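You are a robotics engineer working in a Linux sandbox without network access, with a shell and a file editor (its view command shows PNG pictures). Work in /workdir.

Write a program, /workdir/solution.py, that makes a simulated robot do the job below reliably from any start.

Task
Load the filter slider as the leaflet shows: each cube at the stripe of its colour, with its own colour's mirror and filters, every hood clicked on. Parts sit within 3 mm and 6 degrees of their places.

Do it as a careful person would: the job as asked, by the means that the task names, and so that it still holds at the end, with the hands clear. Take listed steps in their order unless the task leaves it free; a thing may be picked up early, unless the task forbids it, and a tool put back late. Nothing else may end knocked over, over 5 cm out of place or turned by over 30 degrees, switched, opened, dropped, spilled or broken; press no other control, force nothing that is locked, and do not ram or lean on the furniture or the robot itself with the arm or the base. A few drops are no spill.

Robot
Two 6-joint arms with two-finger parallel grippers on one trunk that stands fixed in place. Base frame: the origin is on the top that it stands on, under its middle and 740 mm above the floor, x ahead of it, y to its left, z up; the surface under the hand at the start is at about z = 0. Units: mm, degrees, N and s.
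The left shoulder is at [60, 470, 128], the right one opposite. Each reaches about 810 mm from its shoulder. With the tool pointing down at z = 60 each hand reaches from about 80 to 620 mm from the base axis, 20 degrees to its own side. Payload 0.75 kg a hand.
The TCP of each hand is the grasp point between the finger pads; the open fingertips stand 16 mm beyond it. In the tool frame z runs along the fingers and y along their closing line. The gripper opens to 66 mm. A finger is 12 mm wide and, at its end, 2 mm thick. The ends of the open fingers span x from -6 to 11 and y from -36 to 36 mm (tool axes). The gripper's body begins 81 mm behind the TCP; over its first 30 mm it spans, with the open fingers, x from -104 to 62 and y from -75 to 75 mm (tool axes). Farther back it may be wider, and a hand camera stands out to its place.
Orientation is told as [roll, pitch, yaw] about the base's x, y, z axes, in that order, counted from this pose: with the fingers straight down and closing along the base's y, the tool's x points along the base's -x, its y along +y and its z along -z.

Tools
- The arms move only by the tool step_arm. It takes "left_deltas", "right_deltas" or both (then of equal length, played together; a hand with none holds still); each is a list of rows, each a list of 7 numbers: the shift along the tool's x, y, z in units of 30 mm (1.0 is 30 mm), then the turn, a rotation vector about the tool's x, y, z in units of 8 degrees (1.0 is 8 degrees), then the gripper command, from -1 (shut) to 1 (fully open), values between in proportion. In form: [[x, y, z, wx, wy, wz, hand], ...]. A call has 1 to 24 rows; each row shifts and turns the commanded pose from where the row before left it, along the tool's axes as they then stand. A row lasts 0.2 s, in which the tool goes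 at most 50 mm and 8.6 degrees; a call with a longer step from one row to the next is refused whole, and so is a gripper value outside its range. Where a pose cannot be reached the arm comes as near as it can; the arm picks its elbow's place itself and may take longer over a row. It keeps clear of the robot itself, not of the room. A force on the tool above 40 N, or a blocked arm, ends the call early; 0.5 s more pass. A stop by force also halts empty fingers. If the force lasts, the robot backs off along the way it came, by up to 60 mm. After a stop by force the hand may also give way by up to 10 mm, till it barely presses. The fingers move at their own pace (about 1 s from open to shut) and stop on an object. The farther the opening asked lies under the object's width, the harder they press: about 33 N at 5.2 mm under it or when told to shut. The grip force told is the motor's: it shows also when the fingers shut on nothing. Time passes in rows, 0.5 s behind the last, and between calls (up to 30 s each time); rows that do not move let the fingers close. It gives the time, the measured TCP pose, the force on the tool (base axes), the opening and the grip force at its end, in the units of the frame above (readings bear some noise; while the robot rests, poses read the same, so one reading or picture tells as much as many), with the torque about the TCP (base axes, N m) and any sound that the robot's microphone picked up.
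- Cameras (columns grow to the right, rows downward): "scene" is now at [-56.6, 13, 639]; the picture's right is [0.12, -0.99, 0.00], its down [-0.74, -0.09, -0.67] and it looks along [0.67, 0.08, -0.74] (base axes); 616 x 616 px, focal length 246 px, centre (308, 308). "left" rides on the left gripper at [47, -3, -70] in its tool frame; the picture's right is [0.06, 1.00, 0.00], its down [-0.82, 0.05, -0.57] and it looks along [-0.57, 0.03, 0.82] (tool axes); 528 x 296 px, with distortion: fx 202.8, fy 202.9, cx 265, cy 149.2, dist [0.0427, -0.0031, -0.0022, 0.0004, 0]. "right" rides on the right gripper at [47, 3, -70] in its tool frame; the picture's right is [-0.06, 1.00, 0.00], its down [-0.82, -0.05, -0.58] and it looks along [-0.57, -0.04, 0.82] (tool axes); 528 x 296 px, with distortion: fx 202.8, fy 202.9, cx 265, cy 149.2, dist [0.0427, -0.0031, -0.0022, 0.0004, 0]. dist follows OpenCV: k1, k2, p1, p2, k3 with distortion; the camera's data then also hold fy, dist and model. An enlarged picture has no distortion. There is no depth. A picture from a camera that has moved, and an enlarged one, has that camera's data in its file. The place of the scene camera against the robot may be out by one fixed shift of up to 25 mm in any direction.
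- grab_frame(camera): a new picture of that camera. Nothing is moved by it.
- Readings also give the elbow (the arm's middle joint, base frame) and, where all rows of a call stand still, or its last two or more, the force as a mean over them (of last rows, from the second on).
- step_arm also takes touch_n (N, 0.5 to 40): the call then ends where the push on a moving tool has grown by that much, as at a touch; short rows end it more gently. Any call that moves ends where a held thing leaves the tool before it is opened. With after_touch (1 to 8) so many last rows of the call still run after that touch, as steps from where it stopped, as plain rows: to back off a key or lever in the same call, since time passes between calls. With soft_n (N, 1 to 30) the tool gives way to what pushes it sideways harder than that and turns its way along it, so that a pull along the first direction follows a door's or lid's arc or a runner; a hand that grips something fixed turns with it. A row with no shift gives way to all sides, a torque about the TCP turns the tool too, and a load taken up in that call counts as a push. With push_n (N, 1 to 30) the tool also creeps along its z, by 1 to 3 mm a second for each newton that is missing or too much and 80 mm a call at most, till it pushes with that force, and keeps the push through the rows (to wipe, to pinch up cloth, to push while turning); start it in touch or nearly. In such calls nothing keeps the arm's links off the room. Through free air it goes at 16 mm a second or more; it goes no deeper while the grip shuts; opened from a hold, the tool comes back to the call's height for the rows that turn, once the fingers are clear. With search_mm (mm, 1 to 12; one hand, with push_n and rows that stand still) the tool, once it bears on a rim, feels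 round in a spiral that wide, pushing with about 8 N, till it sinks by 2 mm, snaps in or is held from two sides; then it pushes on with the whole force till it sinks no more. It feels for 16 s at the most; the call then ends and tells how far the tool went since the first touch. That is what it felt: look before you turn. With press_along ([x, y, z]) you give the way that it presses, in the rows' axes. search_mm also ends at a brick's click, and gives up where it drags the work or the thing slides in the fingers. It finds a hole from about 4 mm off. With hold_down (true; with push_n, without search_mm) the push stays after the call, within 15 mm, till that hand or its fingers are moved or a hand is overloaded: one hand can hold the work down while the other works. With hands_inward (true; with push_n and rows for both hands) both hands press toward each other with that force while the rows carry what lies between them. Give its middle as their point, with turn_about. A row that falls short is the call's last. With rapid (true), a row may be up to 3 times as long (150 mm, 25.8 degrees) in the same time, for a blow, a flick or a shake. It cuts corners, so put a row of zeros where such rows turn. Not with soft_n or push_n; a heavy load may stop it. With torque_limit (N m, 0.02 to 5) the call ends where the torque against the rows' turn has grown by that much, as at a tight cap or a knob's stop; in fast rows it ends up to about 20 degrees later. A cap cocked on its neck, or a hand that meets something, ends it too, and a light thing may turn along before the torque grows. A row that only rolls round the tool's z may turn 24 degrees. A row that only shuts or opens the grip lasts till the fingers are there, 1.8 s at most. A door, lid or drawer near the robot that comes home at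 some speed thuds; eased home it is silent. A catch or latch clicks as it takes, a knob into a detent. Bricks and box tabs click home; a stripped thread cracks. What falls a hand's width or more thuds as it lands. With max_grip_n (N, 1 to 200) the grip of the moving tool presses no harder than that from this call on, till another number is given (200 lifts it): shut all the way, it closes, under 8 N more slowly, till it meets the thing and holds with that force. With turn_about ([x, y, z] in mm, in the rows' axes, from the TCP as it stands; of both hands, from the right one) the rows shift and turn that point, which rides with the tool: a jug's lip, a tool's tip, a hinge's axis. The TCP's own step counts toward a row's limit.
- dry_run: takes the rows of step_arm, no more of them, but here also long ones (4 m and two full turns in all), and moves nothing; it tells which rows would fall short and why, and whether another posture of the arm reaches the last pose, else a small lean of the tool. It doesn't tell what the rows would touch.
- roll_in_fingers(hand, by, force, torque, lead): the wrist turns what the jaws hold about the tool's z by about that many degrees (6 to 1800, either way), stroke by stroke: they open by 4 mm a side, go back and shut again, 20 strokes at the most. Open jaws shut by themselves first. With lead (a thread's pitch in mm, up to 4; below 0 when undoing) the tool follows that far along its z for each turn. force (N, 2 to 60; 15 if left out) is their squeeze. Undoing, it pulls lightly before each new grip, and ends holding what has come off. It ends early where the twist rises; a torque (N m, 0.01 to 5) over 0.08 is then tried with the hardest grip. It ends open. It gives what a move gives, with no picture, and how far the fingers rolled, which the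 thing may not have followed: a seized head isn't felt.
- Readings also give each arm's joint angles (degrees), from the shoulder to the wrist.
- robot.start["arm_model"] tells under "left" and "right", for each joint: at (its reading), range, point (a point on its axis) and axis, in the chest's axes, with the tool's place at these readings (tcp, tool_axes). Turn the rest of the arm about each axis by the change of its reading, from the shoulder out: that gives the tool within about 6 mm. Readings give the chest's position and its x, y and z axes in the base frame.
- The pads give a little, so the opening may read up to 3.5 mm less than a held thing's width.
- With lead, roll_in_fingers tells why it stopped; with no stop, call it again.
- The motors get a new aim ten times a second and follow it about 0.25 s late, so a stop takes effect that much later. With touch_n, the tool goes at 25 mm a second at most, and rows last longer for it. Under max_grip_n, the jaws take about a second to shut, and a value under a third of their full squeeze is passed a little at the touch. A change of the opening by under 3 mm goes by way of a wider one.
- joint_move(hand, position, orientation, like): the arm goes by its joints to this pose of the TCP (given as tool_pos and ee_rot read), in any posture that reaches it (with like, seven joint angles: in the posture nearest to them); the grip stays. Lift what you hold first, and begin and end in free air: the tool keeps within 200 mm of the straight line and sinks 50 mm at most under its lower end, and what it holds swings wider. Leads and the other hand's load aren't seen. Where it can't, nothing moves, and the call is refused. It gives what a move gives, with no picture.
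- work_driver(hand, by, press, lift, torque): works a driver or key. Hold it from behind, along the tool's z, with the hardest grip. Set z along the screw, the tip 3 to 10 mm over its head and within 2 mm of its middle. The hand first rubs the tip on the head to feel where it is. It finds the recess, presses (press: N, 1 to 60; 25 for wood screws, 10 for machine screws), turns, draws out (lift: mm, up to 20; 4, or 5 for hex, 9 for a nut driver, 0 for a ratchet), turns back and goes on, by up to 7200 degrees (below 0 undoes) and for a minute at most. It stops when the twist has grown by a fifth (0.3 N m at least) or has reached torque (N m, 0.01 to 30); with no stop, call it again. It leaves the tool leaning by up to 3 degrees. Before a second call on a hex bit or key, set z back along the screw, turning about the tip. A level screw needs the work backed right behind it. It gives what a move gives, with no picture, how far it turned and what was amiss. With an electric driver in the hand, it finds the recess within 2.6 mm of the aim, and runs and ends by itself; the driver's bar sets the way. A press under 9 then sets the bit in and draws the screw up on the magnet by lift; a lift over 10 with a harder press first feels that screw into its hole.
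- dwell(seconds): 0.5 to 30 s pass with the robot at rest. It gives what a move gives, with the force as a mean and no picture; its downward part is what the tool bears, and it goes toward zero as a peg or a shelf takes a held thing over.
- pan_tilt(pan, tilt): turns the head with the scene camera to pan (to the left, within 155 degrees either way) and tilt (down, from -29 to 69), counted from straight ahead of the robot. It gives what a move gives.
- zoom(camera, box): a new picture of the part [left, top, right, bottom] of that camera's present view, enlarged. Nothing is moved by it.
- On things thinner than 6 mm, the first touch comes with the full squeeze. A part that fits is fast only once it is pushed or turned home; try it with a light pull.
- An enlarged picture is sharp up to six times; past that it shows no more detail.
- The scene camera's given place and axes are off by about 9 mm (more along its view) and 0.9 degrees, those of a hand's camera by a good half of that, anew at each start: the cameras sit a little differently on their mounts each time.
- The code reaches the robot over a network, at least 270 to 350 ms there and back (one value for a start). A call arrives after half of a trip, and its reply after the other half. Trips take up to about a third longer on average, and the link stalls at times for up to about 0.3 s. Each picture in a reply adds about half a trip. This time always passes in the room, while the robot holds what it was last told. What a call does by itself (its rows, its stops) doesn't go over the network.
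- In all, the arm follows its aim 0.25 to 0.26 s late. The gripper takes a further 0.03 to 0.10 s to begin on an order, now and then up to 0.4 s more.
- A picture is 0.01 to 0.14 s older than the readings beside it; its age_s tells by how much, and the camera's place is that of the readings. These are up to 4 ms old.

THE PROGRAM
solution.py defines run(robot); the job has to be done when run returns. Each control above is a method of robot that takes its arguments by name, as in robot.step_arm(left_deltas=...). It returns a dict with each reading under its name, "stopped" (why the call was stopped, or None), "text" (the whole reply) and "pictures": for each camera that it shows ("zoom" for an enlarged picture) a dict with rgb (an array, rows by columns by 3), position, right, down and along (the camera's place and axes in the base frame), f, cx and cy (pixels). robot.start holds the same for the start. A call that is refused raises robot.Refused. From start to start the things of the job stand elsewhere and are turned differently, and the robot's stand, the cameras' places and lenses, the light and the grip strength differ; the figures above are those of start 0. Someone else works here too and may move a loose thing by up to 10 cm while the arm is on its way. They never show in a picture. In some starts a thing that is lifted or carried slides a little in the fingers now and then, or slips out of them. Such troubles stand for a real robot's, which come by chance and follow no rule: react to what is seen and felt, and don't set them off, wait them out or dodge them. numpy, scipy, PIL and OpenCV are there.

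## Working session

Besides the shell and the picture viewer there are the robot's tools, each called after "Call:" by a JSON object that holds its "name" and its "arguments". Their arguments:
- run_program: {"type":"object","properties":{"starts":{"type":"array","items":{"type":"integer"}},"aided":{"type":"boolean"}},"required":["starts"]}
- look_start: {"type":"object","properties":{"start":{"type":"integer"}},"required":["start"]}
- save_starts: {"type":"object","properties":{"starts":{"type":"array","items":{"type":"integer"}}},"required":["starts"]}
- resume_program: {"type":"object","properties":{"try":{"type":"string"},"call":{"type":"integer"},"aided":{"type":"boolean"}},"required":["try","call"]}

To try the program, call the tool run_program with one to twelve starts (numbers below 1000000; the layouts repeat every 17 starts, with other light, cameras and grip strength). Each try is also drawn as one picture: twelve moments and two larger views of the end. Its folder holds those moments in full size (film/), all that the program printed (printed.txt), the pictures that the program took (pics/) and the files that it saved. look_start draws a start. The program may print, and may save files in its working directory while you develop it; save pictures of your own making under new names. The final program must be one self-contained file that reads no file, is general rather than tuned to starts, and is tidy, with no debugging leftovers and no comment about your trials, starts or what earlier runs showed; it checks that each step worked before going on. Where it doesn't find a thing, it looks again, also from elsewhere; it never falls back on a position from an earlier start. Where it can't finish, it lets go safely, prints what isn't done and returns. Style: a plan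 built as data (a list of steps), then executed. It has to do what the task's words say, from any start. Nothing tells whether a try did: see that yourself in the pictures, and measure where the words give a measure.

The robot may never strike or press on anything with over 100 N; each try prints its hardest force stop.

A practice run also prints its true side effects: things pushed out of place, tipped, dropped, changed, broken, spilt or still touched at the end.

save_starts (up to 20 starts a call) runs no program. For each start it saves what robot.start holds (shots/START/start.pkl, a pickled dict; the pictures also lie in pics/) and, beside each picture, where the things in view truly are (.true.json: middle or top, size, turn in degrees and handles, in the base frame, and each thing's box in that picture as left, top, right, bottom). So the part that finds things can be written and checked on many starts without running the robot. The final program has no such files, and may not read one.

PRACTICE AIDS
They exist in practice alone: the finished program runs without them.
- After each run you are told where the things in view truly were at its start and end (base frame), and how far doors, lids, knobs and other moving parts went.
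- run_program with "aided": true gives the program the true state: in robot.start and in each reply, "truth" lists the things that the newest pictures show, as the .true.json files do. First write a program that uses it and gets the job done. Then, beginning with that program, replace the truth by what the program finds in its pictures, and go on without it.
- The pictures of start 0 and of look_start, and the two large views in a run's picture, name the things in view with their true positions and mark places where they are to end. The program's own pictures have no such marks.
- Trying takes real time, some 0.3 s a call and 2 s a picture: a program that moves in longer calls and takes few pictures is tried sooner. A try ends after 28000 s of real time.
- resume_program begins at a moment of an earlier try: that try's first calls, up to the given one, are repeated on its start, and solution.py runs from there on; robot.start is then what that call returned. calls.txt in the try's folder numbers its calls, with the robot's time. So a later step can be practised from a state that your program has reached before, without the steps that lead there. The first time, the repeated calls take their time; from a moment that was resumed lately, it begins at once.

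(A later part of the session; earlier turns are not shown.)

```bash
cd /workdir; cat src/a_base.py src/b_shapes.py src/c_fit.py
```

```text
"""Loads the filter slider as its leaflet shows: cubes, mirrors, narrow filters, wide filters, hoods.

The arms are soft and their readings are degrees off, so every grip and every insertion is steered by
the hand camera: edge models of the held part and of its seat are fitted to the same picture.
Lengths are in mm; a pose is a 4 x 4 matrix; a twist is (shift, rotation vector in radians).
"""
import copy
import functools
import itertools
from collections import namedtuple

import cv2
import numpy as np
from scipy.optimize import linear_sum_assignment
from scipy.spatial import ConvexHull
from scipy.spatial.transform import Rotation

DEG = np.pi / 180


class Trouble(Exception):
    """A step did not work out; the text says what was seen or felt."""


# ---------------------------------------------------------------- poses

def pose(pos=(0, 0, 0), rot=None):
    out = np.eye(4)
    out[:3, 3] = pos
    if rot is not None:
        out[:3, :3] = rot
    return out


def shift(x=0.0, y=0.0, z=0.0):
    return pose((x, y, z))


def turn(axis, degrees):
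    i, j = {'x': (1, 2), 'y': (2, 0), 'z': (0, 1)}[axis]
    out = np.eye(4)
    out[i, i] = out[j, j] = np.cos(degrees * DEG)
    out[j, i] = np.sin(degrees * DEG)
    out[i, j] = -out[j, i]
    return out


def flat(x, y, yaw, z=0.0):
    return shift(x, y, z) @ turn('z', yaw)


def inv(t):
    return pose(-t[:3, :3].T @ t[:3, 3], t[:3, :3].T)


def exp(twist):
    return pose(twist[:3], Rotation.from_rotvec(twist[3:]).as_matrix())


def log(t):
    return np.r_[t[:3, 3], Rotation.from_matrix(t[:3, :3]).as_rotvec()]


def apply(t, points):
    return np.asarray(points, float) @ t[:3, :3].T + t[:3, 3]


def yaw_of(t):
    return np.arctan2(t[1, 0], t[0, 0]) / DEG


def lean_of(t):
    return np.arccos(np.clip(t[2, 2], -1, 1)) / DEG


def wrap(degrees, period=360.0):
    return (degrees + period / 2) % period - period / 2


def norm(v):
    return float(np.linalg.norm(v))


def spread(x, y, z, rx, ry, rz):
    """Standard deviations of a twist, given in mm and degrees."""
    return np.array([x, y, z, rx * DEG, ry * DEG, rz * DEG])
# ---------------------------------------------------------------- shapes

class Shape:
    """Edge points to be matched in pictures, and the convex solids that hide what lies behind them."""

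    def __init__(self, step=1.5):
        self.step = step
        self.points, self.tangents, self.darker = (np.zeros((0, 3)) for _ in range(3))
        self.weights = np.zeros(0)
        self.solids = []

    def extend(self, points, tangents, darker, weights):
        self.points = np.r_[self.points, points]
        self.tangents = np.r_[self.tangents, np.broadcast_to(tangents, points.shape)]
        self.darker = np.r_[self.darker, np.broadcast_to(darker, points.shape)]
        self.weights = np.r_[self.weights, np.broadcast_to(weights, len(points))]

    def line(self, a, b, darker=(0, 0, 0), weight=1.0):
        a, b = np.array(a, float), np.array(b, float)
        length = norm(b - a)
        count = max(1, int((length - 1.5) / self.step))
        along = 0.75 + (np.arange(count) + 0.5) / count * (length - 1.5)
        self.extend(a + np.outer(along, b - a) / length, (b - a) / length, darker, weight)

    def ring(self, outline, z, dark=False, weight=1.0):
        corners = lifted(outline, z)
        for a, b in zip(corners, np.roll(corners, -1, 0)):
            self.line(a, b, np.cross((0, 0, 1), b - a) / norm(b - a) * dark, weight)

    def solid(self, corners):
        self.solids.append(np.unique(ConvexHull(corners).equations.round(6), axis=0))

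    def block(self, outline, low, high, foot=0.3, posts=1.0):
        self.solid(np.r_[lifted(outline, low), lifted(outline, high)])
        self.ring(outline, high)
        if foot:
            self.ring(outline, low, weight=foot)
        for corner in outline if posts else ():
            self.line((*corner, low), (*corner, high), weight=posts)

    def add(self, other, where):
        rot = where[:3, :3].T
        self.extend(apply(where, other.points), other.tangents @ rot, other.darker @ rot, other.weights)
        self.solids += [planes @ inv(where) for planes in other.solids]

    def distances(self, points):
        """How far outside the solids each point is, at least."""
        planes = np.concatenate(self.solids)
        starts = np.cumsum([0] + [len(solid) for solid in self.solids[:-1]])
        return np.maximum.reduceat(planes[:, :3] @ points.T + planes[:, 3:], starts).min(0)


def lifted(outline, z):
    return np.c_[outline, np.full(len(outline), float(z))]


def rectangle(length, width, where=np.eye(4)):
    return apply(where, np.array([(-1, -1, 0), (1, -1, 0), (1, 1, 0), (-1, 1, 0)]) * (length, width, 0) / 2)[:, :2]


def keyed(width, cut, where=np.eye(4)):
    """A square with one corner cut off."""
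    h = width / 2
    return apply(where, lifted([(-h, -h), (h - cut, -h), (h, cut - h), (h, h), (-h, h)], 0))[:, :2]


def circle(radius, x=0.0, y=0.0, count=16):
    angles = np.arange(count) * 2 * np.pi / count
    return radius * np.c_[np.cos(angles), np.sin(angles)] + (x, y)


COLOURS = ('red', 'green', 'blue')
OPTICS = {'mirror': (34, 5), 'narrow filter': (22, 6), 'wide filter': (29, 6)}
SLIDER_TOP, RACK_TOP = 14, 18
CUBE_SHOULDER, CUBE_TOP = 30, 36
HOOD_TOP, KNOB_TOP = 24.5, 37
OPTIC_SHOULDER, OPTIC_TOP = 29, 44
POCKETS = [shift(x, 5.9, 9) for x in (78, 0, -78)]
STRIPES = [shift(x, -33.15, SLIDER_TOP + 0.9) for x in (78, 0, -78)]
SLOTS = {'mirror': flat(3.54, -3.54, -45, 6), 'narrow filter': flat(-18.8, 0, 90, 6),
         'wide filter': flat(0, 18.8, 0, 6)}
HOOD_SEAT = shift(z=CUBE_SHOULDER)
RACK_PLACES = [shift(x, y, 5) for y in (-48, 0, 48) for x in (-60, 0, 60)]


def slot_outline(kind, where):
    width, thickness = OPTICS[kind]
    return rectangle(width + 1, thickness + 1, where)


def cube_shape():
    shape = Shape()
    shape.block(keyed(56, 6), 2, CUBE_SHOULDER)
    shape.block(keyed(49.2, 2), CUBE_SHOULDER, CUBE_TOP, posts=0)
    for kind, slot in SLOTS.items():
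        shape.ring(slot_outline(kind, slot), CUBE_TOP, dark=True)
    return shape


def hood_shape():
    shape = Shape()
    shape.block(rectangle(56, 56), 0, HOOD_TOP, foot=0)
    shape.ring(rectangle(56, 56), 0, dark=True)
    shape.ring(rectangle(50, 50), 0, dark=True)
    shape.solid(np.r_[lifted(circle(8), HOOD_TOP), lifted(circle(8), KNOB_TOP)])
    shape.ring(circle(8), KNOB_TOP - 1, weight=0.5)
    return shape


def slider_shape():
    shape = Shape(2.5)
    shape.block(rectangle(240, 84), 0, SLIDER_TOP)
    shape.solid(np.r_[lifted(circle(11, 135), 0), lifted(circle(11, 135), 26)])
    for pocket, stripe in zip(POCKETS, STRIPES):
        shape.ring(keyed(57.5, 6.5, pocket), SLIDER_TOP, dark=True)
        shape.ring(rectangle(44, 10, stripe), stripe[2, 3])
    return shape


def rack_shape():
    shape = Shape(4.0)
    shape.block(rectangle(180, 132), 0, RACK_TOP)
    return shape


def leaflet_shape():
    """A board that leans back from its foot, which is the origin."""
    shape = Shape(6.0)
    foot, top, back = ([(x, y, z) for y in (-211, 211)] for x, z in ((0, 2), (150, 264), (165, 0)))
    shape.solid(foot + top + back)
    shape.line(*foot, (-1, 0, 0))
    shape.line(*top, (1, 0, 0))
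    for low, high in zip(foot, top):
        shape.line(low, high)
    return shape


def optic_shape(width, thickness):
    """A plate with a window and a tab; its few short edges tell most about its pose, so they count more."""
    shape = Shape(1.0)
    shape.block(rectangle(width, thickness), 1.2, OPTIC_SHOULDER, foot=1.0)
    shape.block(rectangle(16, thickness), OPTIC_SHOULDER, OPTIC_TOP, foot=0)
    shape.weights *= 1 + 2 * np.abs(shape.tangents[:, 1])
    outward = lifted(circle(1.0, count=48), 0)[:, (0, 2, 1)]
    for face in (-thickness / 2, thickness / 2):
        window = min(12.45, width / 2 - 1.55) * outward + (0, face, 14.5)
        shape.extend(window, np.cross(outward, (0, 1, 0)), -outward, 1.0)
    return shape


def robot_shape():
    """The camera's post and the arms' bases."""
    shape = Shape(8.0)
    for x, y, radius, height in ((0, 0, 30, 200), (0, 0, 60, 25), (60, 470, 105, 25), (60, -470, 105, 25),
                                 (60, 470, 70, 170), (60, -470, 70, 170)):
        shape.block(circle(radius, x, y), 0, height)
    return shape


def finger_section(up, gap, side):
    """The corners of a finger `up` mm behind its end, in the frame of the fingertips."""
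    near = 5 + 0.224 * up + max(0.0, 0.7 * (up - 56))
    return [(x, side * (gap / 2 + y), -up) for x in (-5 - 0.365 * up, near) for y in (0.1 * up, 1.9 + 0.46 * up)]


def finger_shape(gap):
    shape = Shape(1.0)
    for side in (1, -1):
        for low, high in ((0, 56), (56, 74)):
            shape.solid(finger_section(low, gap, side) + finger_section(high, gap, side))
        near, far = np.array([4.97, side * (gap / 2 - 0.09), 0]), np.array([-4.97, side * (gap / 2 - 0.09), 0.14])
        outer = near + (0, 1.91 * side, 0)
        shape.line(near, far, (0, side, 0))
        shape.line(far, far + 40 * np.array([-0.365, 0.101 * side, -1]), (0, side, 0))
        shape.line(outer, outer + 22 * np.array([0.19, 0.464 * side, -1]), (-1, 0, 0))
    return shape


def finger_hull(gap):
    """The fingers with points along all their long edges, for keeping them clear of things."""
    shape = Shape(3.0)
    shape.solids = finger_shape(gap).solids
    for side in (1, -1):
        for low, high in zip(finger_section(-0.75, gap, side), finger_section(56, gap, side)):
            shape.line(low, high)
    return shape


def palm_hull():
    """The gripper's body and its camera, with some room to spare."""
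    shape = Shape(14.0)
    shape.block(rectangle(178, 162, shift(-25)), -220, -91)
    shape.block(rectangle(60, 56, shift(48)), -120, -70)
    return shape


SHAPES = {'slider': slider_shape(), 'rack': rack_shape(), 'leaflet': leaflet_shape(), 'cube': cube_shape(),
          'hood': hood_shape(), **{kind: optic_shape(*size) for kind, size in OPTICS.items()}}
# ---------------------------------------------------------------- fitting shapes to pictures

class Picture:
    """An undistorted picture; `eye` is the camera's pose in the frame in which bodies are fitted.

    Where `heeded` is set, only edges on its non-zero pixels count.
    """

    def __init__(self, data, eye=None):
        self.rgb = data['rgb']
        self.f = float(data['f'])
        self.centre = np.array([data['cx'], data['cy']], float) - 0.5
        self.told = pose(data['position'], Rotation.from_matrix(
            np.column_stack([data['right'], data['down'], data['along']])).as_matrix())
        self.eye = np.eye(4) if eye is None else eye
        self.size = np.array(self.rgb.shape[1::-1])
        self.heeded = None
        self._blurred = {}

    def blurred(self, sigma):
        if sigma not in self._blurred:
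            self._blurred[sigma] = cv2.GaussianBlur(self.rgb.astype(np.float32), (0, 0), sigma)
        return self._blurred[sigma]

    def project(self, local):
        return self.centre + self.f * local[..., :2] / np.maximum(local[..., 2:], 1.0)

    def pixels(self, points):
        return self.project(apply(inv(self.eye), points))

    def inside(self, uv, margin=0.0):
        return ((uv >= margin) & (uv <= self.size - 1 - margin)).all(-1)

    def part(self, points):
        """The part of the picture that shows these points."""
        uv = self.pixels(points)
        low = np.clip(uv.min(0), 0, self.size - 16).astype(int)
        high = np.clip(uv.max(0), low + 16, self.size).astype(int)
        part = copy.copy(self)
        part.rgb, part.size, part.centre = self.rgb[low[1]:high[1], low[0]:high[0]], high - low, self.centre - low
        part._blurred = {}
        return part

    def colours(self, points):
        """The colours at points in space; those outside the picture come out white."""
        uv = self.pixels(points).astype(np.float32).reshape(-1, points.shape[-2], 2)
        return cv2.remap(self.rgb, uv, None, cv2.INTER_LINEAR, borderValue=(255,) * 3).reshape(points.shape) + 0.0


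class Body:
    """A shape whose pose relative to its parent is sought near `guess`, within `sigma`."""

    def __init__(self, shape, guess, sigma=None, parent=None, matched=True, margin=0.8):
        self.shape, self.guess, self.sigma, self.parent = shape, guess, sigma, parent
        self.matched = matched and shape is not None
        self.margin = margin
        self.local = guess.copy()
        self.seen = self.found = 0.0

    @property
    def pose(self):
        return self.local if self.parent is None else self.parent.pose @ self.local

    @property
    def share(self):
        """The part of its visible edges that the picture confirms."""
        return self.found / max(self.seen, 1.0)

    @property
    def merit(self):
        return self.found - 0.3 * self.seen

    def beats(self, other):
        """Whether the picture speaks clearly more for this body than for another."""
        return self.found > 1.15 * other.found and self.share > other.share + 0.08

    def chain(self):
        return [self] + (self.parent.chain() if self.parent else [])


def hidden(points, eye, bodies, owner=None):
    """Which points are covered, seen from `eye`, by the solids of the bodies."""
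    out = np.zeros(len(points), bool)
    for body in bodies:
        if body.shape is None:
            continue
        back = inv(body.pose)
        start, ends = apply(back, eye), apply(back, points)
        grown = -0.12 if body is owner else body.margin
        for planes in body.shape.solids:
            at_eye = planes[:, :3] @ start + planes[:, 3] - grown
            slope = ends @ planes[:, :3].T + planes[:, 3] - grown - at_eye
            cross = -at_eye / np.where(np.abs(slope) < 1e-9, 1e-9, slope)
            enter = np.where(slope < 0, cross, 0.0).max(1)
            leave = np.where(slope >= 0, cross, 1.0).min(1)
            out |= np.maximum(enter, 0.0) < np.minimum(leave, 1.0)
    return out


def edge_samples(picture, body, bodies, where=None):
    """The visible edge points of a body: index, place in the camera, pixel, normal and dark side."""
    shape = body.shape
    where = body.pose if where is None else where
    to_camera = inv(picture.eye) @ where
    local = apply(to_camera, shape.points)
    uv = picture.project(local)
    index = np.flatnonzero((local[:, 2] > 20) & picture.inside(uv, 3))
    kept, body.local = body.local, (where if body.parent is None else inv(body.parent.pose) @ where)
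    index = index[~hidden(apply(where, shape.points[index]), picture.eye[:3, 3], bodies, body)]
    body.local = kept
    local, uv = local[index], uv[index]
    along = picture.project(local + shape.tangents[index] @ to_camera[:3, :3].T) - uv
    length = np.linalg.norm(along, axis=1)
    normal = along[:, ::-1] * (1, -1) / np.maximum(length, 1e-6)[:, None]
    inward = picture.project(local + shape.darker[index] @ to_camera[:3, :3].T) - uv
    depth, sided, mm = (inward * normal).sum(1), shape.darker[index].any(1), local[:, 2] / picture.f
    keep = (length * mm > 0.12) & (~sided | (np.abs(depth) * length * mm ** 2 > 0.3))
    return index[keep], local[keep], uv[keep], normal[keep], (np.sign(depth) * sided)[keep]


def edge_slope(plain, rise, side):
    """The change of colour or, where a dark side is given, mainly the fall in brightness toward it."""
    return np.where(side == 0, plain, np.maximum(-rise * side, 0.2 * plain))


def seek_edges(picture, uv, normal, side, reach):
    """Offset along each normal to the likeliest edge within `reach` pixels, and trust in it."""
    step = 1.0 if reach <= 10 else 2.0 if reach <= 22 else 4.0
    half = int(np.ceil(max(reach, 2.5) / step))
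    offsets = np.arange(-half - 2, half + 3) * step
    image = picture.blurred(0.7 * step)
    line = uv[:, None] + offsets[:, None] * normal[:, None]
    across = normal[:, None, ::-1] * (1, -1)
    profile = sum(cv2.remap(image, (line + k * step * across).astype(np.float32), None, cv2.INTER_LINEAR,
                            borderMode=cv2.BORDER_REPLICATE) for k in (-1.5, 0.0, 1.5)) / 3
    level = profile.mean((1, 2))[:, None]
    slope = (profile[:, 2:] - profile[:, :-2]) / 2
    strength = edge_slope(np.sqrt((slope ** 2).mean(-1)), slope.mean(-1), side[:, None]) / (level + 25.0)
    left, mid, right = strength[:, :-2], strength[:, 1:-1], strength[:, 2:]
    peak = (mid >= left) & (mid > right) & (mid > 0.012)
    if picture.heeded is not None:
        peak &= cv2.remap(picture.heeded, line[:, 2:-2].astype(np.float32), None, cv2.INTER_NEAREST) > 0
    trust = mid / (mid + 0.035)
    score = peak * trust * np.exp(-0.5 * (offsets[2:-2] / (0.6 * half * step)) ** 2)
    rows, best = np.arange(len(uv)), score.argmax(1)
    left, mid, right = left[rows, best], mid[rows, best], right[rows, best]
    fine = 0.5 * (left - right) / np.minimum(left - 2 * mid + right, -1e-9)
    return offsets[2:-2][best] + step * np.clip(fine, -0.5, 0.5), trust[rows, best] * peak[rows, best]


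def match(pictures, bodies, free, reach):
    """Edge residuals in pixels, their derivatives by the free bodies' twists, weights and scales."""
    blocks = []
    for body in bodies:
        body.seen = body.found = 0.0
        for picture in pictures if body.matched else ():
            index, local, uv, normal, side = edge_samples(picture, body, bodies)
            if not len(index):
                continue
            per_mm = picture.f / np.median(local[:, 2])
            offset, trust = seek_edges(picture, uv, normal, side, reach * per_mm)
            pull = np.c_[normal, -(normal * local[:, :2]).sum(1) / local[:, 2]] * (picture.f / local[:, 2:])
            jacobian = np.zeros((len(index), 6 * len(free)))
            for link in body.chain():
                if link in free:
                    frame = inv(picture.eye) @ link.pose
                    force = pull @ frame[:3, :3]
                    k = 6 * free.index(link)
                    jacobian[:, k:k + 6] = np.c_[force, np.cross(apply(inv(frame), local), force)]
            weight = body.shape.weights[index]
            body.seen += weight.sum()
            body.found += weight[(trust > 0.25) & (np.abs(offset) < max(1.1, 0.25 * per_mm))].sum()
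            blocks.append((offset, jacobian, trust * weight, np.full(len(index), max(0.6, 0.3 * reach * per_mm))))
    return [np.concatenate(column) for column in zip(*blocks)] if blocks else None


def fit(pictures, bodies, reaches=(3.0, 2.0, 1.2, 0.7, 0.5, 0.4)):
    """Moves the bodies onto the pictures' edges, looking for them within shrinking reaches (mm)."""
    free = [body for body in bodies if body.sigma is not None]
    prior = np.concatenate([body.sigma for body in free]) ** -2.0
    for reach in reaches:
        found = match(pictures, bodies, free, reach)
        if found is None:
            return
        offset, jacobian, weight, scale = found
        drift = np.concatenate([log(inv(body.guess) @ body.local) for body in free])
        step = np.zeros(len(prior))
        for softness in (2.0, 1.4, 1.0, 1.0):
            robust = weight / (1 + ((offset - jacobian @ step) / (softness * scale)) ** 2) ** 2 / (2 * scale) ** 2
            normal = jacobian.T @ (jacobian * robust[:, None]) + np.diag(prior)
            step = np.linalg.solve(normal, jacobian.T @ (robust * offset) - prior * drift)
        for k, body in enumerate(free):
            body.local = body.local @ exp(step[6 * k:6 * k + 6])
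    match(pictures, bodies, [], reaches[-1])


def response_maps(picture, tolerance):
    """For 16 directions, how clear an edge lies within `tolerance` pixels: signed maps, then plain ones."""
    scale = min(1.0, 1.5 / tolerance)
    image = cv2.resize(picture.blurred(0.7), None, fx=scale, fy=scale, interpolation=cv2.INTER_AREA)
    dx, dy = (cv2.Sobel(image, cv2.CV_32F, *order) / 8 for order in ((1, 0), (0, 1)))
    level = cv2.blur(image.mean(2), (5, 5))
    xx, xy, yy = (np.einsum('ijk,ijk->ij', a, b) / 3 for a, b in ((dx, dx), (dx, dy), (dy, dy)))
    gx, gy = dx.mean(2), dy.mean(2)
    heed = 1.0 if picture.heeded is None else cv2.resize(picture.heeded, level.shape[::-1])
    maps = np.zeros((32, level.shape[0] + 2, level.shape[1] + 2), np.uint8)
    for layer, (side, k) in zip(maps, itertools.product((1, 0), range(16))):
        c, s = float(np.cos(k * np.pi / 8)), float(np.sin(k * np.pi / 8))
        plain = np.sqrt(np.abs(c * c * xx + 2 * c * s * xy + s * s * yy))
        slope = edge_slope(plain, c * gx + s * gy, np.float32(side))
        value = heed * slope / (slope + 0.05 * (level + 25)) * np.minimum(slope * slope / (xx + yy + 1e-6), 1) ** 3
        layer[1:-1, 1:-1] = 175 * cv2.dilate(value, np.ones((3, 3), np.uint8)) + 75 * value
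    return maps, scale


def disc(radius, step):
    ticks = np.arange(-int(radius / step), int(radius / step) + 1) * step
    return np.array([(x, y, 0.0) for x in ticks for y in ticks if np.hypot(x, y) <= radius + step / 2])


def steps_within(limit, step):
    return np.arange(-int(limit / step), int(limit / step) + 1) * step


def sweep(picture, body, bodies, moves, variants, step, count):
    """The best few poses of a body among all its variants, each shifted by all the moves (in its own axes)."""
    start = body.pose
    per_mm = picture.f / max(apply(inv(picture.eye), start[:3, 3])[2], 30.0)
    maps, scale = response_maps(picture, max(0.6 * step * per_mm, 1.0))
    shifts = (moves @ (inv(picture.eye) @ start)[:3, :3].T).astype(np.float32)
    middle = ((picture.centre + 0.5) * scale + 1).astype(np.float32)
    rated = []
    for variant in variants:
        index, local, uv, normal, side = edge_samples(picture, body, bodies, start @ variant)
        if len(index) < 12:
            continue
        some = slice(None, None, max(1, len(index) // 100))
        facing = normal[some] * np.where(side[some] == 0, 1, side[some])[:, None]
        layer = np.rint(np.arctan2(facing[:, 1], facing[:, 0]) * 8 / np.pi).astype(int) % 16 + 16 * (side[some] == 0)
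        x, y, z = (local[some, k].astype(np.float32) + shifts[:, k, None] for k in range(3))
        zoom = np.float32(picture.f * scale) / np.maximum(z, 1)
        column = np.clip(x * zoom + middle[0], 0, maps.shape[2] - 1).astype(int)
        row = np.clip(y * zoom + middle[1], 0, maps.shape[1] - 1).astype(int)
        weight = body.shape.weights[index[some]]
        score = maps.take((layer * maps.shape[1] + row) * maps.shape[2] + column) @ weight / weight.sum()
        rated += [(score[k], pose(moves[k]) @ variant) for k in np.argsort(-score)[:8]]
    best, apart = [], spread(2.2 * step, 2.2 * step, 4 * step, 15, 15, 15)
    for _, move in sorted(rated, key=lambda item: -item[0]):
        if len(best) < count and all(norm(log(inv(other) @ move) / apart) > 1 for other in best):
            best.append(move)
    return best


def locate(picture, body, bodies, moves, variants, step=2.0, count=4):
    """Searches for a body round its present pose and leaves all bodies at the best fit."""
    before, origin = [other.local for other in bodies], body.local
    best = (-np.inf, body.guess, [(local, 0.0, 0.0) for local in before])
    for move in sweep(picture, body, bodies, moves, variants, step, count):
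        for other, local in zip(bodies, before):
            other.local = local
        body.guess = body.local = origin @ move
        fit([picture], bodies, (1.5 * step, step, 0.6 * step, 0.4 * step, 0.6, 0.4))
        merit = sum(other.merit for other in bodies if body in other.chain())
        if merit > best[0]:
            best = (merit, body.guess, [(other.local, other.seen, other.found) for other in bodies])
    body.guess = best[1]
    for other, state in zip(bodies, best[2]):
        other.local, other.seen, other.found = state
```

```bash
cd /workdir; cat src/d_arm.py src/e_world.py
```

```text
# ---------------------------------------------------------------- arms

SHOULDERS = {'left': np.array([60.0, 470.0, 128.0]), 'right': np.array([60.0, -470.0, 128.0])}
JOINT_RANGE = np.array([(-135, -98, 24, -100, 14, -166), (135, 66, 172, 100, 120, 166)])
TIP = shift(4.3, 0, 14.1)
DOWN = turn('y', 180)
WRIST = inv(shift(z=199.7) @ TIP)
UPPER_ARM, FOREARM, ELBOW_BEND = np.hypot(60, 300), 300.0, np.arctan2(60, 300)
STRETCH = 596.0


def forward(side, q):
    """The pose of the fingertips' middle at these joint angles."""
    return (pose(SHOULDERS[side]) @ turn('z', q[0]) @ turn('y', q[1]) @ shift(60, 0, 300) @ turn('y', q[2])
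            @ shift(z=FOREARM) @ turn('z', q[3]) @ turn('y', q[4]) @ turn('z', q[5]) @ inv(WRIST))


def wrist_from(side, tip):
    return (tip @ WRIST)[:3, 3] - SHOULDERS[side]


def inverse(side, tip):
    """The joint angles that bring the fingertips to a pose, or as near as the arm's length allows."""
    wrist = wrist_from(side, tip)
    bend = np.arccos(np.clip((wrist @ wrist - UPPER_ARM ** 2 - FOREARM ** 2) / (2 * UPPER_ARM * FOREARM), -1, 1))
    lean = (np.arctan2(norm(wrist[:2]), wrist[2]) - ELBOW_BEND
            - np.arctan2(FOREARM * np.sin(bend), UPPER_ARM + FOREARM * np.cos(bend)))
    q = np.array([np.arctan2(wrist[1], wrist[0]), lean, bend + ELBOW_BEND]) / DEG
    r = (turn('z', q[0]) @ turn('y', q[1] + q[2])).T @ tip
    return np.r_[q, np.arctan2([r[1, 2], norm(r[:2, 2]), r[2, 1]], [r[0, 2], r[2, 2], -r[2, 0]]) / DEG]


def leaned(side, tip):
    """The pose itself or, where that is too far, one with the hand leaning back toward the shoulder."""
    outward = tip[:2, 3] - SHOULDERS[side][:2]
    axis = np.array([outward[1], -outward[0], 0.0]) / norm(outward)
    for degrees in range(40):
        out = pose(tip[:3, 3], Rotation.from_rotvec(axis * degrees * DEG).as_matrix() @ tip[:3, :3])
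        if norm(wrist_from(side, out)) <= STRETCH:
            break
    return out


def between(side, start, goal, shares):
    """Poses on a straight line of the fingertips, turned as if the joints ran evenly."""
    first, last = inverse(side, start), inverse(side, goal)
    poses = [pose(start[:3, 3] + s * (goal[:3, 3] - start[:3, 3]), forward(side, first + s * (last - first))[:3, :3])
             for s in shares]
    return [tip if s == 1 else leaned(side, tip) for s, tip in zip(shares, poses)]


def jacobian_of(function, x, step=1e-3):
    base = function(x)
    return np.column_stack([(function(x + step * unit) - base) / step for unit in np.eye(len(x))])


def sag_and_friction(q):
    """How far gravity holds each joint off its aim, and half the play in which friction holds it still."""
    fore = np.sin((q[1] + q[2]) * DEG)
    out = UPPER_ARM * np.sin(q[1] * DEG + ELBOW_BEND) + FOREARM * fore
    sag = np.array([0, -0.0022 * out, -0.45 * fore, 0, 0, 0])
    return sag, np.array([0.1, 0.08 + 0.0012 * abs(out), 0.27, 0.04, 0.07, 0.02])


class Arm:
    """One arm: what it was told, what it reads, and how its readings differ from the truth."""

    def __init__(self, robot, side):
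        self.robot, self.side = robot, side
        self.offsets = np.zeros(6)
        self.heading = np.zeros(6)
        self.bias = np.zeros(6)
        self.aim = None
        self.opening = 66.0
        self.heard = False
        self.read(robot.start)
        self.lens = Picture(robot.start['pictures'][side])
        self.told_mount = inv(forward(side, self.joints)) @ self.lens.told
        self.mount = self.told_mount

    @property
    def pose(self):
        return forward(self.side, self.joints + self.offsets)

    def read(self, reply):
        rot = Rotation.from_euler('xyz', reply[self.side + '_ee_rot'], degrees=True).as_matrix() @ DOWN[:3, :3]
        self.joints = inverse(self.side, pose(reply[self.side + '_tool_pos'], rot) @ TIP)
        self.gap = reply[self.side + '_finger_gap']
        self.reply = reply

    def tcp(self, q):
        return forward(self.side, q) @ inv(TIP)

    def anchor(self, rise=0.0):
        """Gives the arm an absolute aim; all later rows count from it."""
        joints = inverse(self.side, shift(z=rise) @ forward(self.side, self.joints))
        self.aim, self.bias = joints + sag_and_friction(joints)[0], np.zeros(6)
        tcp = self.tcp(self.aim)
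        angles = Rotation.from_matrix(tcp[:3, :3] @ DOWN[:3, :3]).as_euler('xyz', degrees=True)
        self.read(self.robot.joint_move(hand=self.side, position=tcp[:3, 3].tolist(), orientation=angles.tolist()))

    def send(self, aims):
        """Plays joint aims as rows, split where a step is longer than a row may be.

        The motors ignore very small changes, so the rows end with a little roll that makes the last aim exact.
        """
        rows = []
        for aim in [*aims[:-1], aims[-1] - (0, 0, 0, 0, 0, 1.3), aims[-1]]:
            whole = log(inv(self.tcp(self.aim)) @ self.tcp(aim))
            count = int(max(norm(whole[:3]) / 44, norm(whole[3:]) / DEG / 7.6)) + 1
            for q in np.linspace(self.aim, aim, count + 1)[1:]:
                step = log(inv(self.tcp(self.aim)) @ self.tcp(q))
                rows.append([*(step[:3] / 30), *(step[3:] / DEG / 8), self.opening / 33 - 1])
                self.aim = q
        for part in np.array_split(rows, (len(rows) + 23) // 24):
            self.read(self.robot.step_arm(**{self.side + '_deltas': part.tolist()}))
            self.heard |= any(sound in self.reply['text'] for sound in ('snap', 'click'))
            if self.reply['stopped']:
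                self.aim, self.bias = self.joints + sag_and_friction(self.joints)[0], np.zeros(6)
                raise Trouble(f"the {self.side} arm was stopped: {self.reply['stopped']}")

    def follow(self, path, free=True):
        """Runs through true joint angles, aiming past each by what sag and friction will hold back."""
        heading, last, aims = self.heading, self.joints, []
        for q in np.array(path) - self.offsets:
            moving = np.abs(q - last) > 0.04
            heading, last = np.where(moving, np.sign(q - last), heading), np.where(moving, q, last)
            sag, friction = sag_and_friction(q)
            aims.append(q + sag + friction * heading + self.bias)
        before = self.joints
        self.send(aims)
        self.heading = heading
        if free:
            short = q - self.joints
            held = (len(path) < 3) & (np.abs(self.joints - before) < np.maximum(0.5 * np.abs(q - before), 0.1))
            self.heading = np.where(held, np.clip(heading + short / friction, -1, 1), heading)
            self.bias = np.clip(self.bias + 0.7 * (short - friction * (self.heading - heading)), -1.5, 1.5)

    def move(self, goal, pace=36.0, free=True):
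        """Moves the fingertips along a straight line, at most `pace` mm a row, easing in and out."""
        start = self.pose
        swing = np.abs(inverse(self.side, goal) - inverse(self.side, start))
        angle = max(norm(log(inv(start) @ goal)[3:]) / DEG, swing[5] - swing[0])
        count = int(1.4 * max(norm(goal[:3, 3] - start[:3, 3]) / pace, angle / 7.0)) + 2
        even = np.arange(1, count + 1) / count
        shares = np.r_[(even - 0.4 * np.sin(2 * np.pi * even) / (2 * np.pi))[:-1], 1.0]
        self.follow([inverse(self.side, tip) for tip in between(self.side, start, goal, shares)], free)

    def settle(self, goal, tolerance, tool=np.eye(4), tries=6):
        """Corrects until the frame `tool`, which rides with the hand, is within `tolerance` of `goal`.

        The wrist's joints run more finely than the arm's, so they work alone where that is enough.
        """
        def miss(q):
            return log(inv(goal) @ forward(self.side, q) @ tool) / tolerance

        for _ in range(tries):
            q = self.joints + self.offsets
            error = miss(q)
            if np.abs(error).max() <= 1:
                return True
            slope = jacobian_of(miss, q)
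            step = np.r_[np.zeros(3), np.linalg.lstsq(slope[:, 3:], -error, rcond=None)[0]]
            if np.abs(error + slope @ step).max() > 0.8:
                step = np.linalg.solve(slope.T @ slope + np.diag([4.0, 4.0, 4.0, 0.5, 0.5, 0.1]), -slope.T @ error)
            self.follow([q + np.where(np.abs(step) > 0.04, step, 0.0)])
        return np.abs(miss(self.joints + self.offsets)).max() <= 1

    def relax(self):
        """Aims at where the arm is, so that it presses on nothing."""
        self.heading, self.bias = np.zeros(6), np.zeros(6)
        self.send([self.joints + sag_and_friction(self.joints)[0]])

    def grip(self, opening):
        self.opening = opening
        self.send([self.aim])

    def picture(self, points=None, box=None):
        """An enlarged picture from the hand's camera, of a box or of the surroundings of these points."""
        self.lens.eye = self.pose @ self.mount
        picture = enlarged(self.robot, self.side, box or box_round(self.lens, points))
        picture.eye = self.lens.eye
        return picture

    def find_fingers(self):
        """Measures where the camera sits against the fingertips; tells whether they showed clearly."""
        self.grip(30.0)
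        self.grip(30.0)
        picture = self.picture(box=[155, 80, 375, 203])
        picture.eye = self.told_mount
        bodies = [Body(finger_shape(self.gap), pose(depth * picture.eye[:3, 2]), spread(4, 4, 4, 0.7, 0.7, 0.7))
                  for depth in range(-28, 29, 7)]
        for body in bodies:
            locate(picture, body, [body], disc(22, 1.4), [np.eye(4)], 1.4, 2)
        best = max(bodies, key=lambda body: body.found)
        self.mount = inv(best.pose) @ self.told_mount
        return best.share > 0.7


def enlarged(robot, camera, box):
    return Picture(robot.zoom(camera=camera, box=[float(v) for v in box])['pictures']['zoom'])


def box_round(lens, points):
    """The smallest sharp box of the camera's own proportions that shows the points."""
    uv = np.clip(lens.pixels(points), 0, lens.size)
    size = lens.size * np.clip((np.ptp(uv, axis=0) / lens.size).max(), 1 / 6, 1.0)
    corner = np.clip((uv.min(0) + uv.max(0) - size) / 2, 0, lens.size - size)
    return np.r_[corner, corner + size]
# ---------------------------------------------------------------- the things and where they are

SIZES = {'slider': (292, 84, 26), 'rack': (180, 132, 49), 'leaflet': (330, 422, 264), 'cube': (56, 56, CUBE_TOP),
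         'hood': (56, 56, KNOB_TOP), **{kind: (*size, OPTIC_TOP) for kind, size in OPTICS.items()}}
SEAT_PLAY = {'cube': spread(0.6, 0.6, 0.4, 0.5, 0.5, 1.2), 'hood': spread(0.6, 0.6, 0.6, 0.7, 0.7, 1.2),
             **{kind: spread(0.6, 0.6, 0.5, 1.5, 1.2, 1.5) for kind in OPTICS}}
GRIP_PLAY = spread(1.2, 0.5, 1.5, 2.0, 3.0, 1.2)
EDGE_ON_PLAY = spread(0.8, 0.4, 0.15, 1.5, 2.5, 1.0)
SIGHTING_NOISE = spread(0.7, 0.7, 0.9, 0.4, 0.4, 0.4)
STANDING, FALLEN = spread(4, 4, 0.1, 0.05, 0.05, 1.5), spread(4, 4, 4, 5, 5, 5)
CLEAR_VIEW, FEW = 0.5, 30
SLIDES = np.array([(x, 0, z) for x, z, _ in disc(14, 1.5) if z > -3.5])
FINE = (1.5, 1.0, 0.7, 0.5, 0.4, 0.3)


class Thing:
    """A part on the table (no parent), in a seat of another part, or in a hand."""

    def __init__(self, kind, colour=None, local=None, parent=None):
        self.kind, self.colour, self.local, self.parent = kind, colour, local, parent
        self.home = local
        self.lost = local is None
        self.checked = self.clicked = False

    def __str__(self):
        return f'{self.colour} {self.kind}' if self.colour else self.kind

    @property
    def pose(self):
        return self.local if self.parent is None else self.parent.pose @ self.local

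    @property
    def root(self):
        return self.parent.root if isinstance(self.parent, Thing) else self

    @property
    def standing(self):
        return lean_of(self.pose) < 2 and abs(self.pose[2, 3]) < 2

    def corners(self, margin=0.0, where=None):
        length, width, height = SIZES[self.kind]
        outline = rectangle(length + 2 * margin, width + 2 * margin)
        return apply(self.pose if where is None else where, np.r_[lifted(outline, 0), lifted(outline, height)])


def fingers_of(arm):
    """The fingers as a body that hides things; the pads give, so they stand wider than they read."""
    return Body(finger_shape(arm.gap + 1.0), arm.pose, matched=False, margin=1.2)


def search_radius(sigma):
    return 8 + 2.5 * sigma[:2].max()


def search_near(picture, body, covers):
    """Searches for a body as far round its guess, across the table and in height, as its sigma allows."""
    level, radius = pose(rot=body.pose[:3, :3]), search_radius(body.sigma)
    variants = [inv(level) @ flat(0, 0, yaw, lift) @ level for yaw in steps_within(2.5 * body.sigma[5] / DEG, 3.0)
                for lift in steps_within(2.5 * body.sigma[2], 10.0)]
    step = 2.0 if radius < 30 else 3.0
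    locate(picture, body, [body] + covers, apply(inv(level), disc(radius, step)), variants, step)


class World:
    """The things and the arms, with a Kalman filter over the arms' joint offsets and the things' poses.

    `chart` is the frame in which the scene camera sees the table; the filter learns how far that is out.
    """

    def __init__(self, robot):
        self.robot = robot
        self.arms = [Arm(robot, side) for side in SHOULDERS]
        self.slider, self.rack, self.leaflet = (Thing(kind) for kind in ('slider', 'rack', 'leaflet'))
        self.things = [self.slider, self.rack, self.leaflet]
        self.things += [Thing('cube', colour) for colour in COLOURS] + [Thing('hood') for _ in COLOURS]
        self.pockets = {}
        self.chart = Thing('chart', local=np.eye(4))
        self.rows = {owner: np.arange(6) + 6 * k for k, owner in enumerate([*self.arms, self.chart])}
        self.doubt = np.diag(np.r_[np.full(12, 1.8), spread(15, 12, 0, 0, 0, 0.8)] ** 2)

    def put(self, thing, where, sigma, charted=False):
        """Notes that a thing is loose on the table, about at this pose (if `charted`, in the chart's frame)."""
        if thing not in self.rows:
            self.rows[thing] = len(self.doubt) + np.arange(6)
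            self.doubt = np.pad(self.doubt, (0, 6))
        thing.parent, thing.local, thing.lost = None, self.chart.local @ where if charted else where, False
        rows, chart = self.rows[thing], self.rows[self.chart]
        tie = jacobian_of(lambda x: log(inv(where) @ exp(x) @ where), np.zeros(6), 1e-6) * charted
        self.doubt[rows] = tie @ self.doubt[chart]
        self.doubt[:, rows] = self.doubt[:, chart] @ tie.T
        self.doubt[rows, rows] += sigma ** 2

    def named(self, kind, colour=None):
        return [thing for thing in self.things if (thing.kind, thing.colour) == (kind, colour)]

    def children(self, parent):
        return [thing for thing in self.things if thing.parent is parent]

    def held(self, arm):
        return next(iter(self.children(arm)), None)

    def loose(self):
        return [thing for thing in self.things if thing.parent is None and not thing.lost]

    def whole(self, thing, without=None):
        """The shape of a thing together with all that sits in it."""
        shape = Shape()
        shape.add(SHAPES[thing.kind], np.eye(4))
        for child in self.children(thing):
            if child is not without:
                shape.add(self.whole(child, without), child.local)
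        for optic in self.things if thing is self.rack else ():
            if optic.kind in OPTICS and optic.parent is not thing:
                shape.ring(slot_outline(optic.kind, optic.home), RACK_TOP, dark=True)
        return shape

    def linearised(self, arm, root):
        """The filter's rows that bear on how an arm sees a thing, and how that view changes with them."""
        def view(x):
            return inv(forward(arm.side, arm.joints + arm.offsets + x[:6])) @ root.pose @ exp(x[6:])

        back, rows = inv(view(np.zeros(12))), np.r_[self.rows[arm], self.rows[root]]
        slope = jacobian_of(lambda x: log(back @ view(x)), np.zeros(12), 1e-5)
        return rows, slope, slope @ self.doubt[np.ix_(rows, rows)] @ slope.T + np.diag(SIGHTING_NOISE ** 2)

    def unsure(self, arm, thing):
        """The standard deviations of where an arm will find a thing."""
        return np.sqrt(np.diag(self.linearised(arm, thing.root)[2]))

    def learn(self, arm, root, seen):
        """Takes in that a thing on the table was seen at this pose."""
        miss = log(inv(root.pose) @ seen)
        rows, slope, expected = self.linearised(arm, root)
        if miss @ np.linalg.solve(expected, miss) > 25:
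            self.put(root, root.pose, 6 * (STANDING if root.standing else FALLEN))
            rows, slope, expected = self.linearised(arm, root)
        gain = self.doubt[:, rows] @ slope.T @ np.linalg.inv(expected)
        self.doubt = self.doubt - gain @ expected @ gain.T
        change = gain @ miss
        for owner, own in self.rows.items():
            if isinstance(owner, Arm):
                owner.offsets = owner.offsets + change[own]
            elif owner.parent is None:
                owner.local = owner.local @ exp(change[own])

    def see_held(self, arm, picture):
        """Fits what a hand holds, searching between the fingers if it has slid or swung there."""
        thing = self.held(arm)
        play = EDGE_ON_PLAY if arm.gap < 10 else GRIP_PLAY
        body = Body(SHAPES[thing.kind], thing.pose, play)
        fit([picture], [body, fingers_of(arm)], (2.5, 1.5, 1.0, 0.6))
        moves = SLIDES @ thing.local[:3, :3]
        for content, swing in ((0.7, 4), (0.5, 32)):
            if body.share < content:
                slid = Body(body.shape, thing.pose, GRIP_PLAY)
                swings = [inv(thing.local) @ turn('y', angle) @ thing.local for angle in steps_within(swing, 4)]
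                locate(picture, slid, [slid, fingers_of(arm)], moves, swings, 1.5, 6)
                body = slid if slid.beats(body) else body
        if body.share < 0.35:
            raise Trouble(f'the {thing} does not show between the fingers')
        thing.local = inv(arm.pose) @ body.pose
        return Body(body.shape, body.pose, play, margin=1.5)

    def sight(self, arm, thing, points, guess):
        """A picture of a thing, and bodies: its base, itself, what the hand holds, and what else is in the way.

        The base is searched for, unless a `guess` of the thing's pose from a moment ago still fits.
        """
        root = thing.root
        self.doubt[self.rows[arm], self.rows[arm]] += 0.08 ** 2
        sigma = self.unsure(arm, thing) + SIGHTING_NOISE
        radius = search_radius(sigma)
        picture = arm.picture(thing.corners(radius) if points is None else points)
        others = [fingers_of(arm)] + [Body(self.whole(other), other.pose, matched=False, margin=3.0)
                                      for other in self.loose() if other is not root and radius < 30
                                      and norm((other.pose - thing.pose)[:2, 3]) < 220]
        load = [self.see_held(arm, picture)] if self.held(arm) else []
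        covers = others + [Body(body.shape, body.pose, matched=False, margin=2.0) for body in load]
        inner = inv(root.pose) @ thing.pose
        base, sought = (Body(self.whole(root), root.pose if guess is None else guess @ inv(inner), sigma) for _ in 'ab')
        if guess is not None:
            fit([picture], [base] + covers, FINE[:3])
        if guess is None or (base.share < 0.65 and base.seen > FEW):
            search_near(picture, sought, covers)
            base = sought if sought.beats(base) else base
        if thing is root:
            return picture, base, base, load, others
        base.shape = self.whole(root, thing)
        return picture, base, Body(self.whole(thing), inner, SEAT_PLAY[thing.kind], base), load, others

    def see(self, arm, thing, points=None, guess=None):
        """Pictures a thing, with what the hand holds, and returns its pose in the frame of the arm's pose."""
        picture, base, body, load, others = self.sight(arm, thing, points, guess)
        bodies = list(dict.fromkeys([base, body]))
        fit([picture], bodies + load + others, FINE)
        found, seen = np.sum([(part.found, part.seen) for part in bodies], axis=0)
        unclear = seen > FEW and found < CLEAR_VIEW * seen
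        if unclear or (guess is None and (seen <= FEW or (body.seen > FEW and body.share < 0.4))):
            raise Trouble(f'the {thing} does not show where it was expected')
        in_hand = inv(arm.pose) @ body.pose
        for held in load:
            self.held(arm).local = inv(arm.pose) @ held.pose
        self.learn(arm, thing.root, base.pose)
        return arm.pose @ in_hand

    def see_seated(self, arm, thing):
        """Pictures a thing in its seat; returns its pose against where it should be, or None if it does not show."""
        picture, base, body, _, others = self.sight(arm, thing, thing.corners(30), None)
        fit([picture], [base, Body(body.shape, body.pose, matched=False, margin=3.0)] + others, FINE)
        if base.share < CLEAR_VIEW:
            raise Trouble(f'the {thing.root} does not show where it was expected')
        base.sigma, base.matched = None, False
        raised = Body(body.shape, body.guess, body.sigma * (1.5, 1.5, 4, 3, 3, 1), base)
        locate(picture, raised, [raised, base] + others, np.outer(np.arange(3, 31, 1.5), (0, 0, 1)), [np.eye(4)], 1.5)
        fit([picture], [body, base] + others, FINE)
        self.learn(arm, thing.root, base.pose)
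        best = raised if raised.beats(body) else body
        return inv(body.guess) @ best.local if best.share > CLEAR_VIEW else None
```

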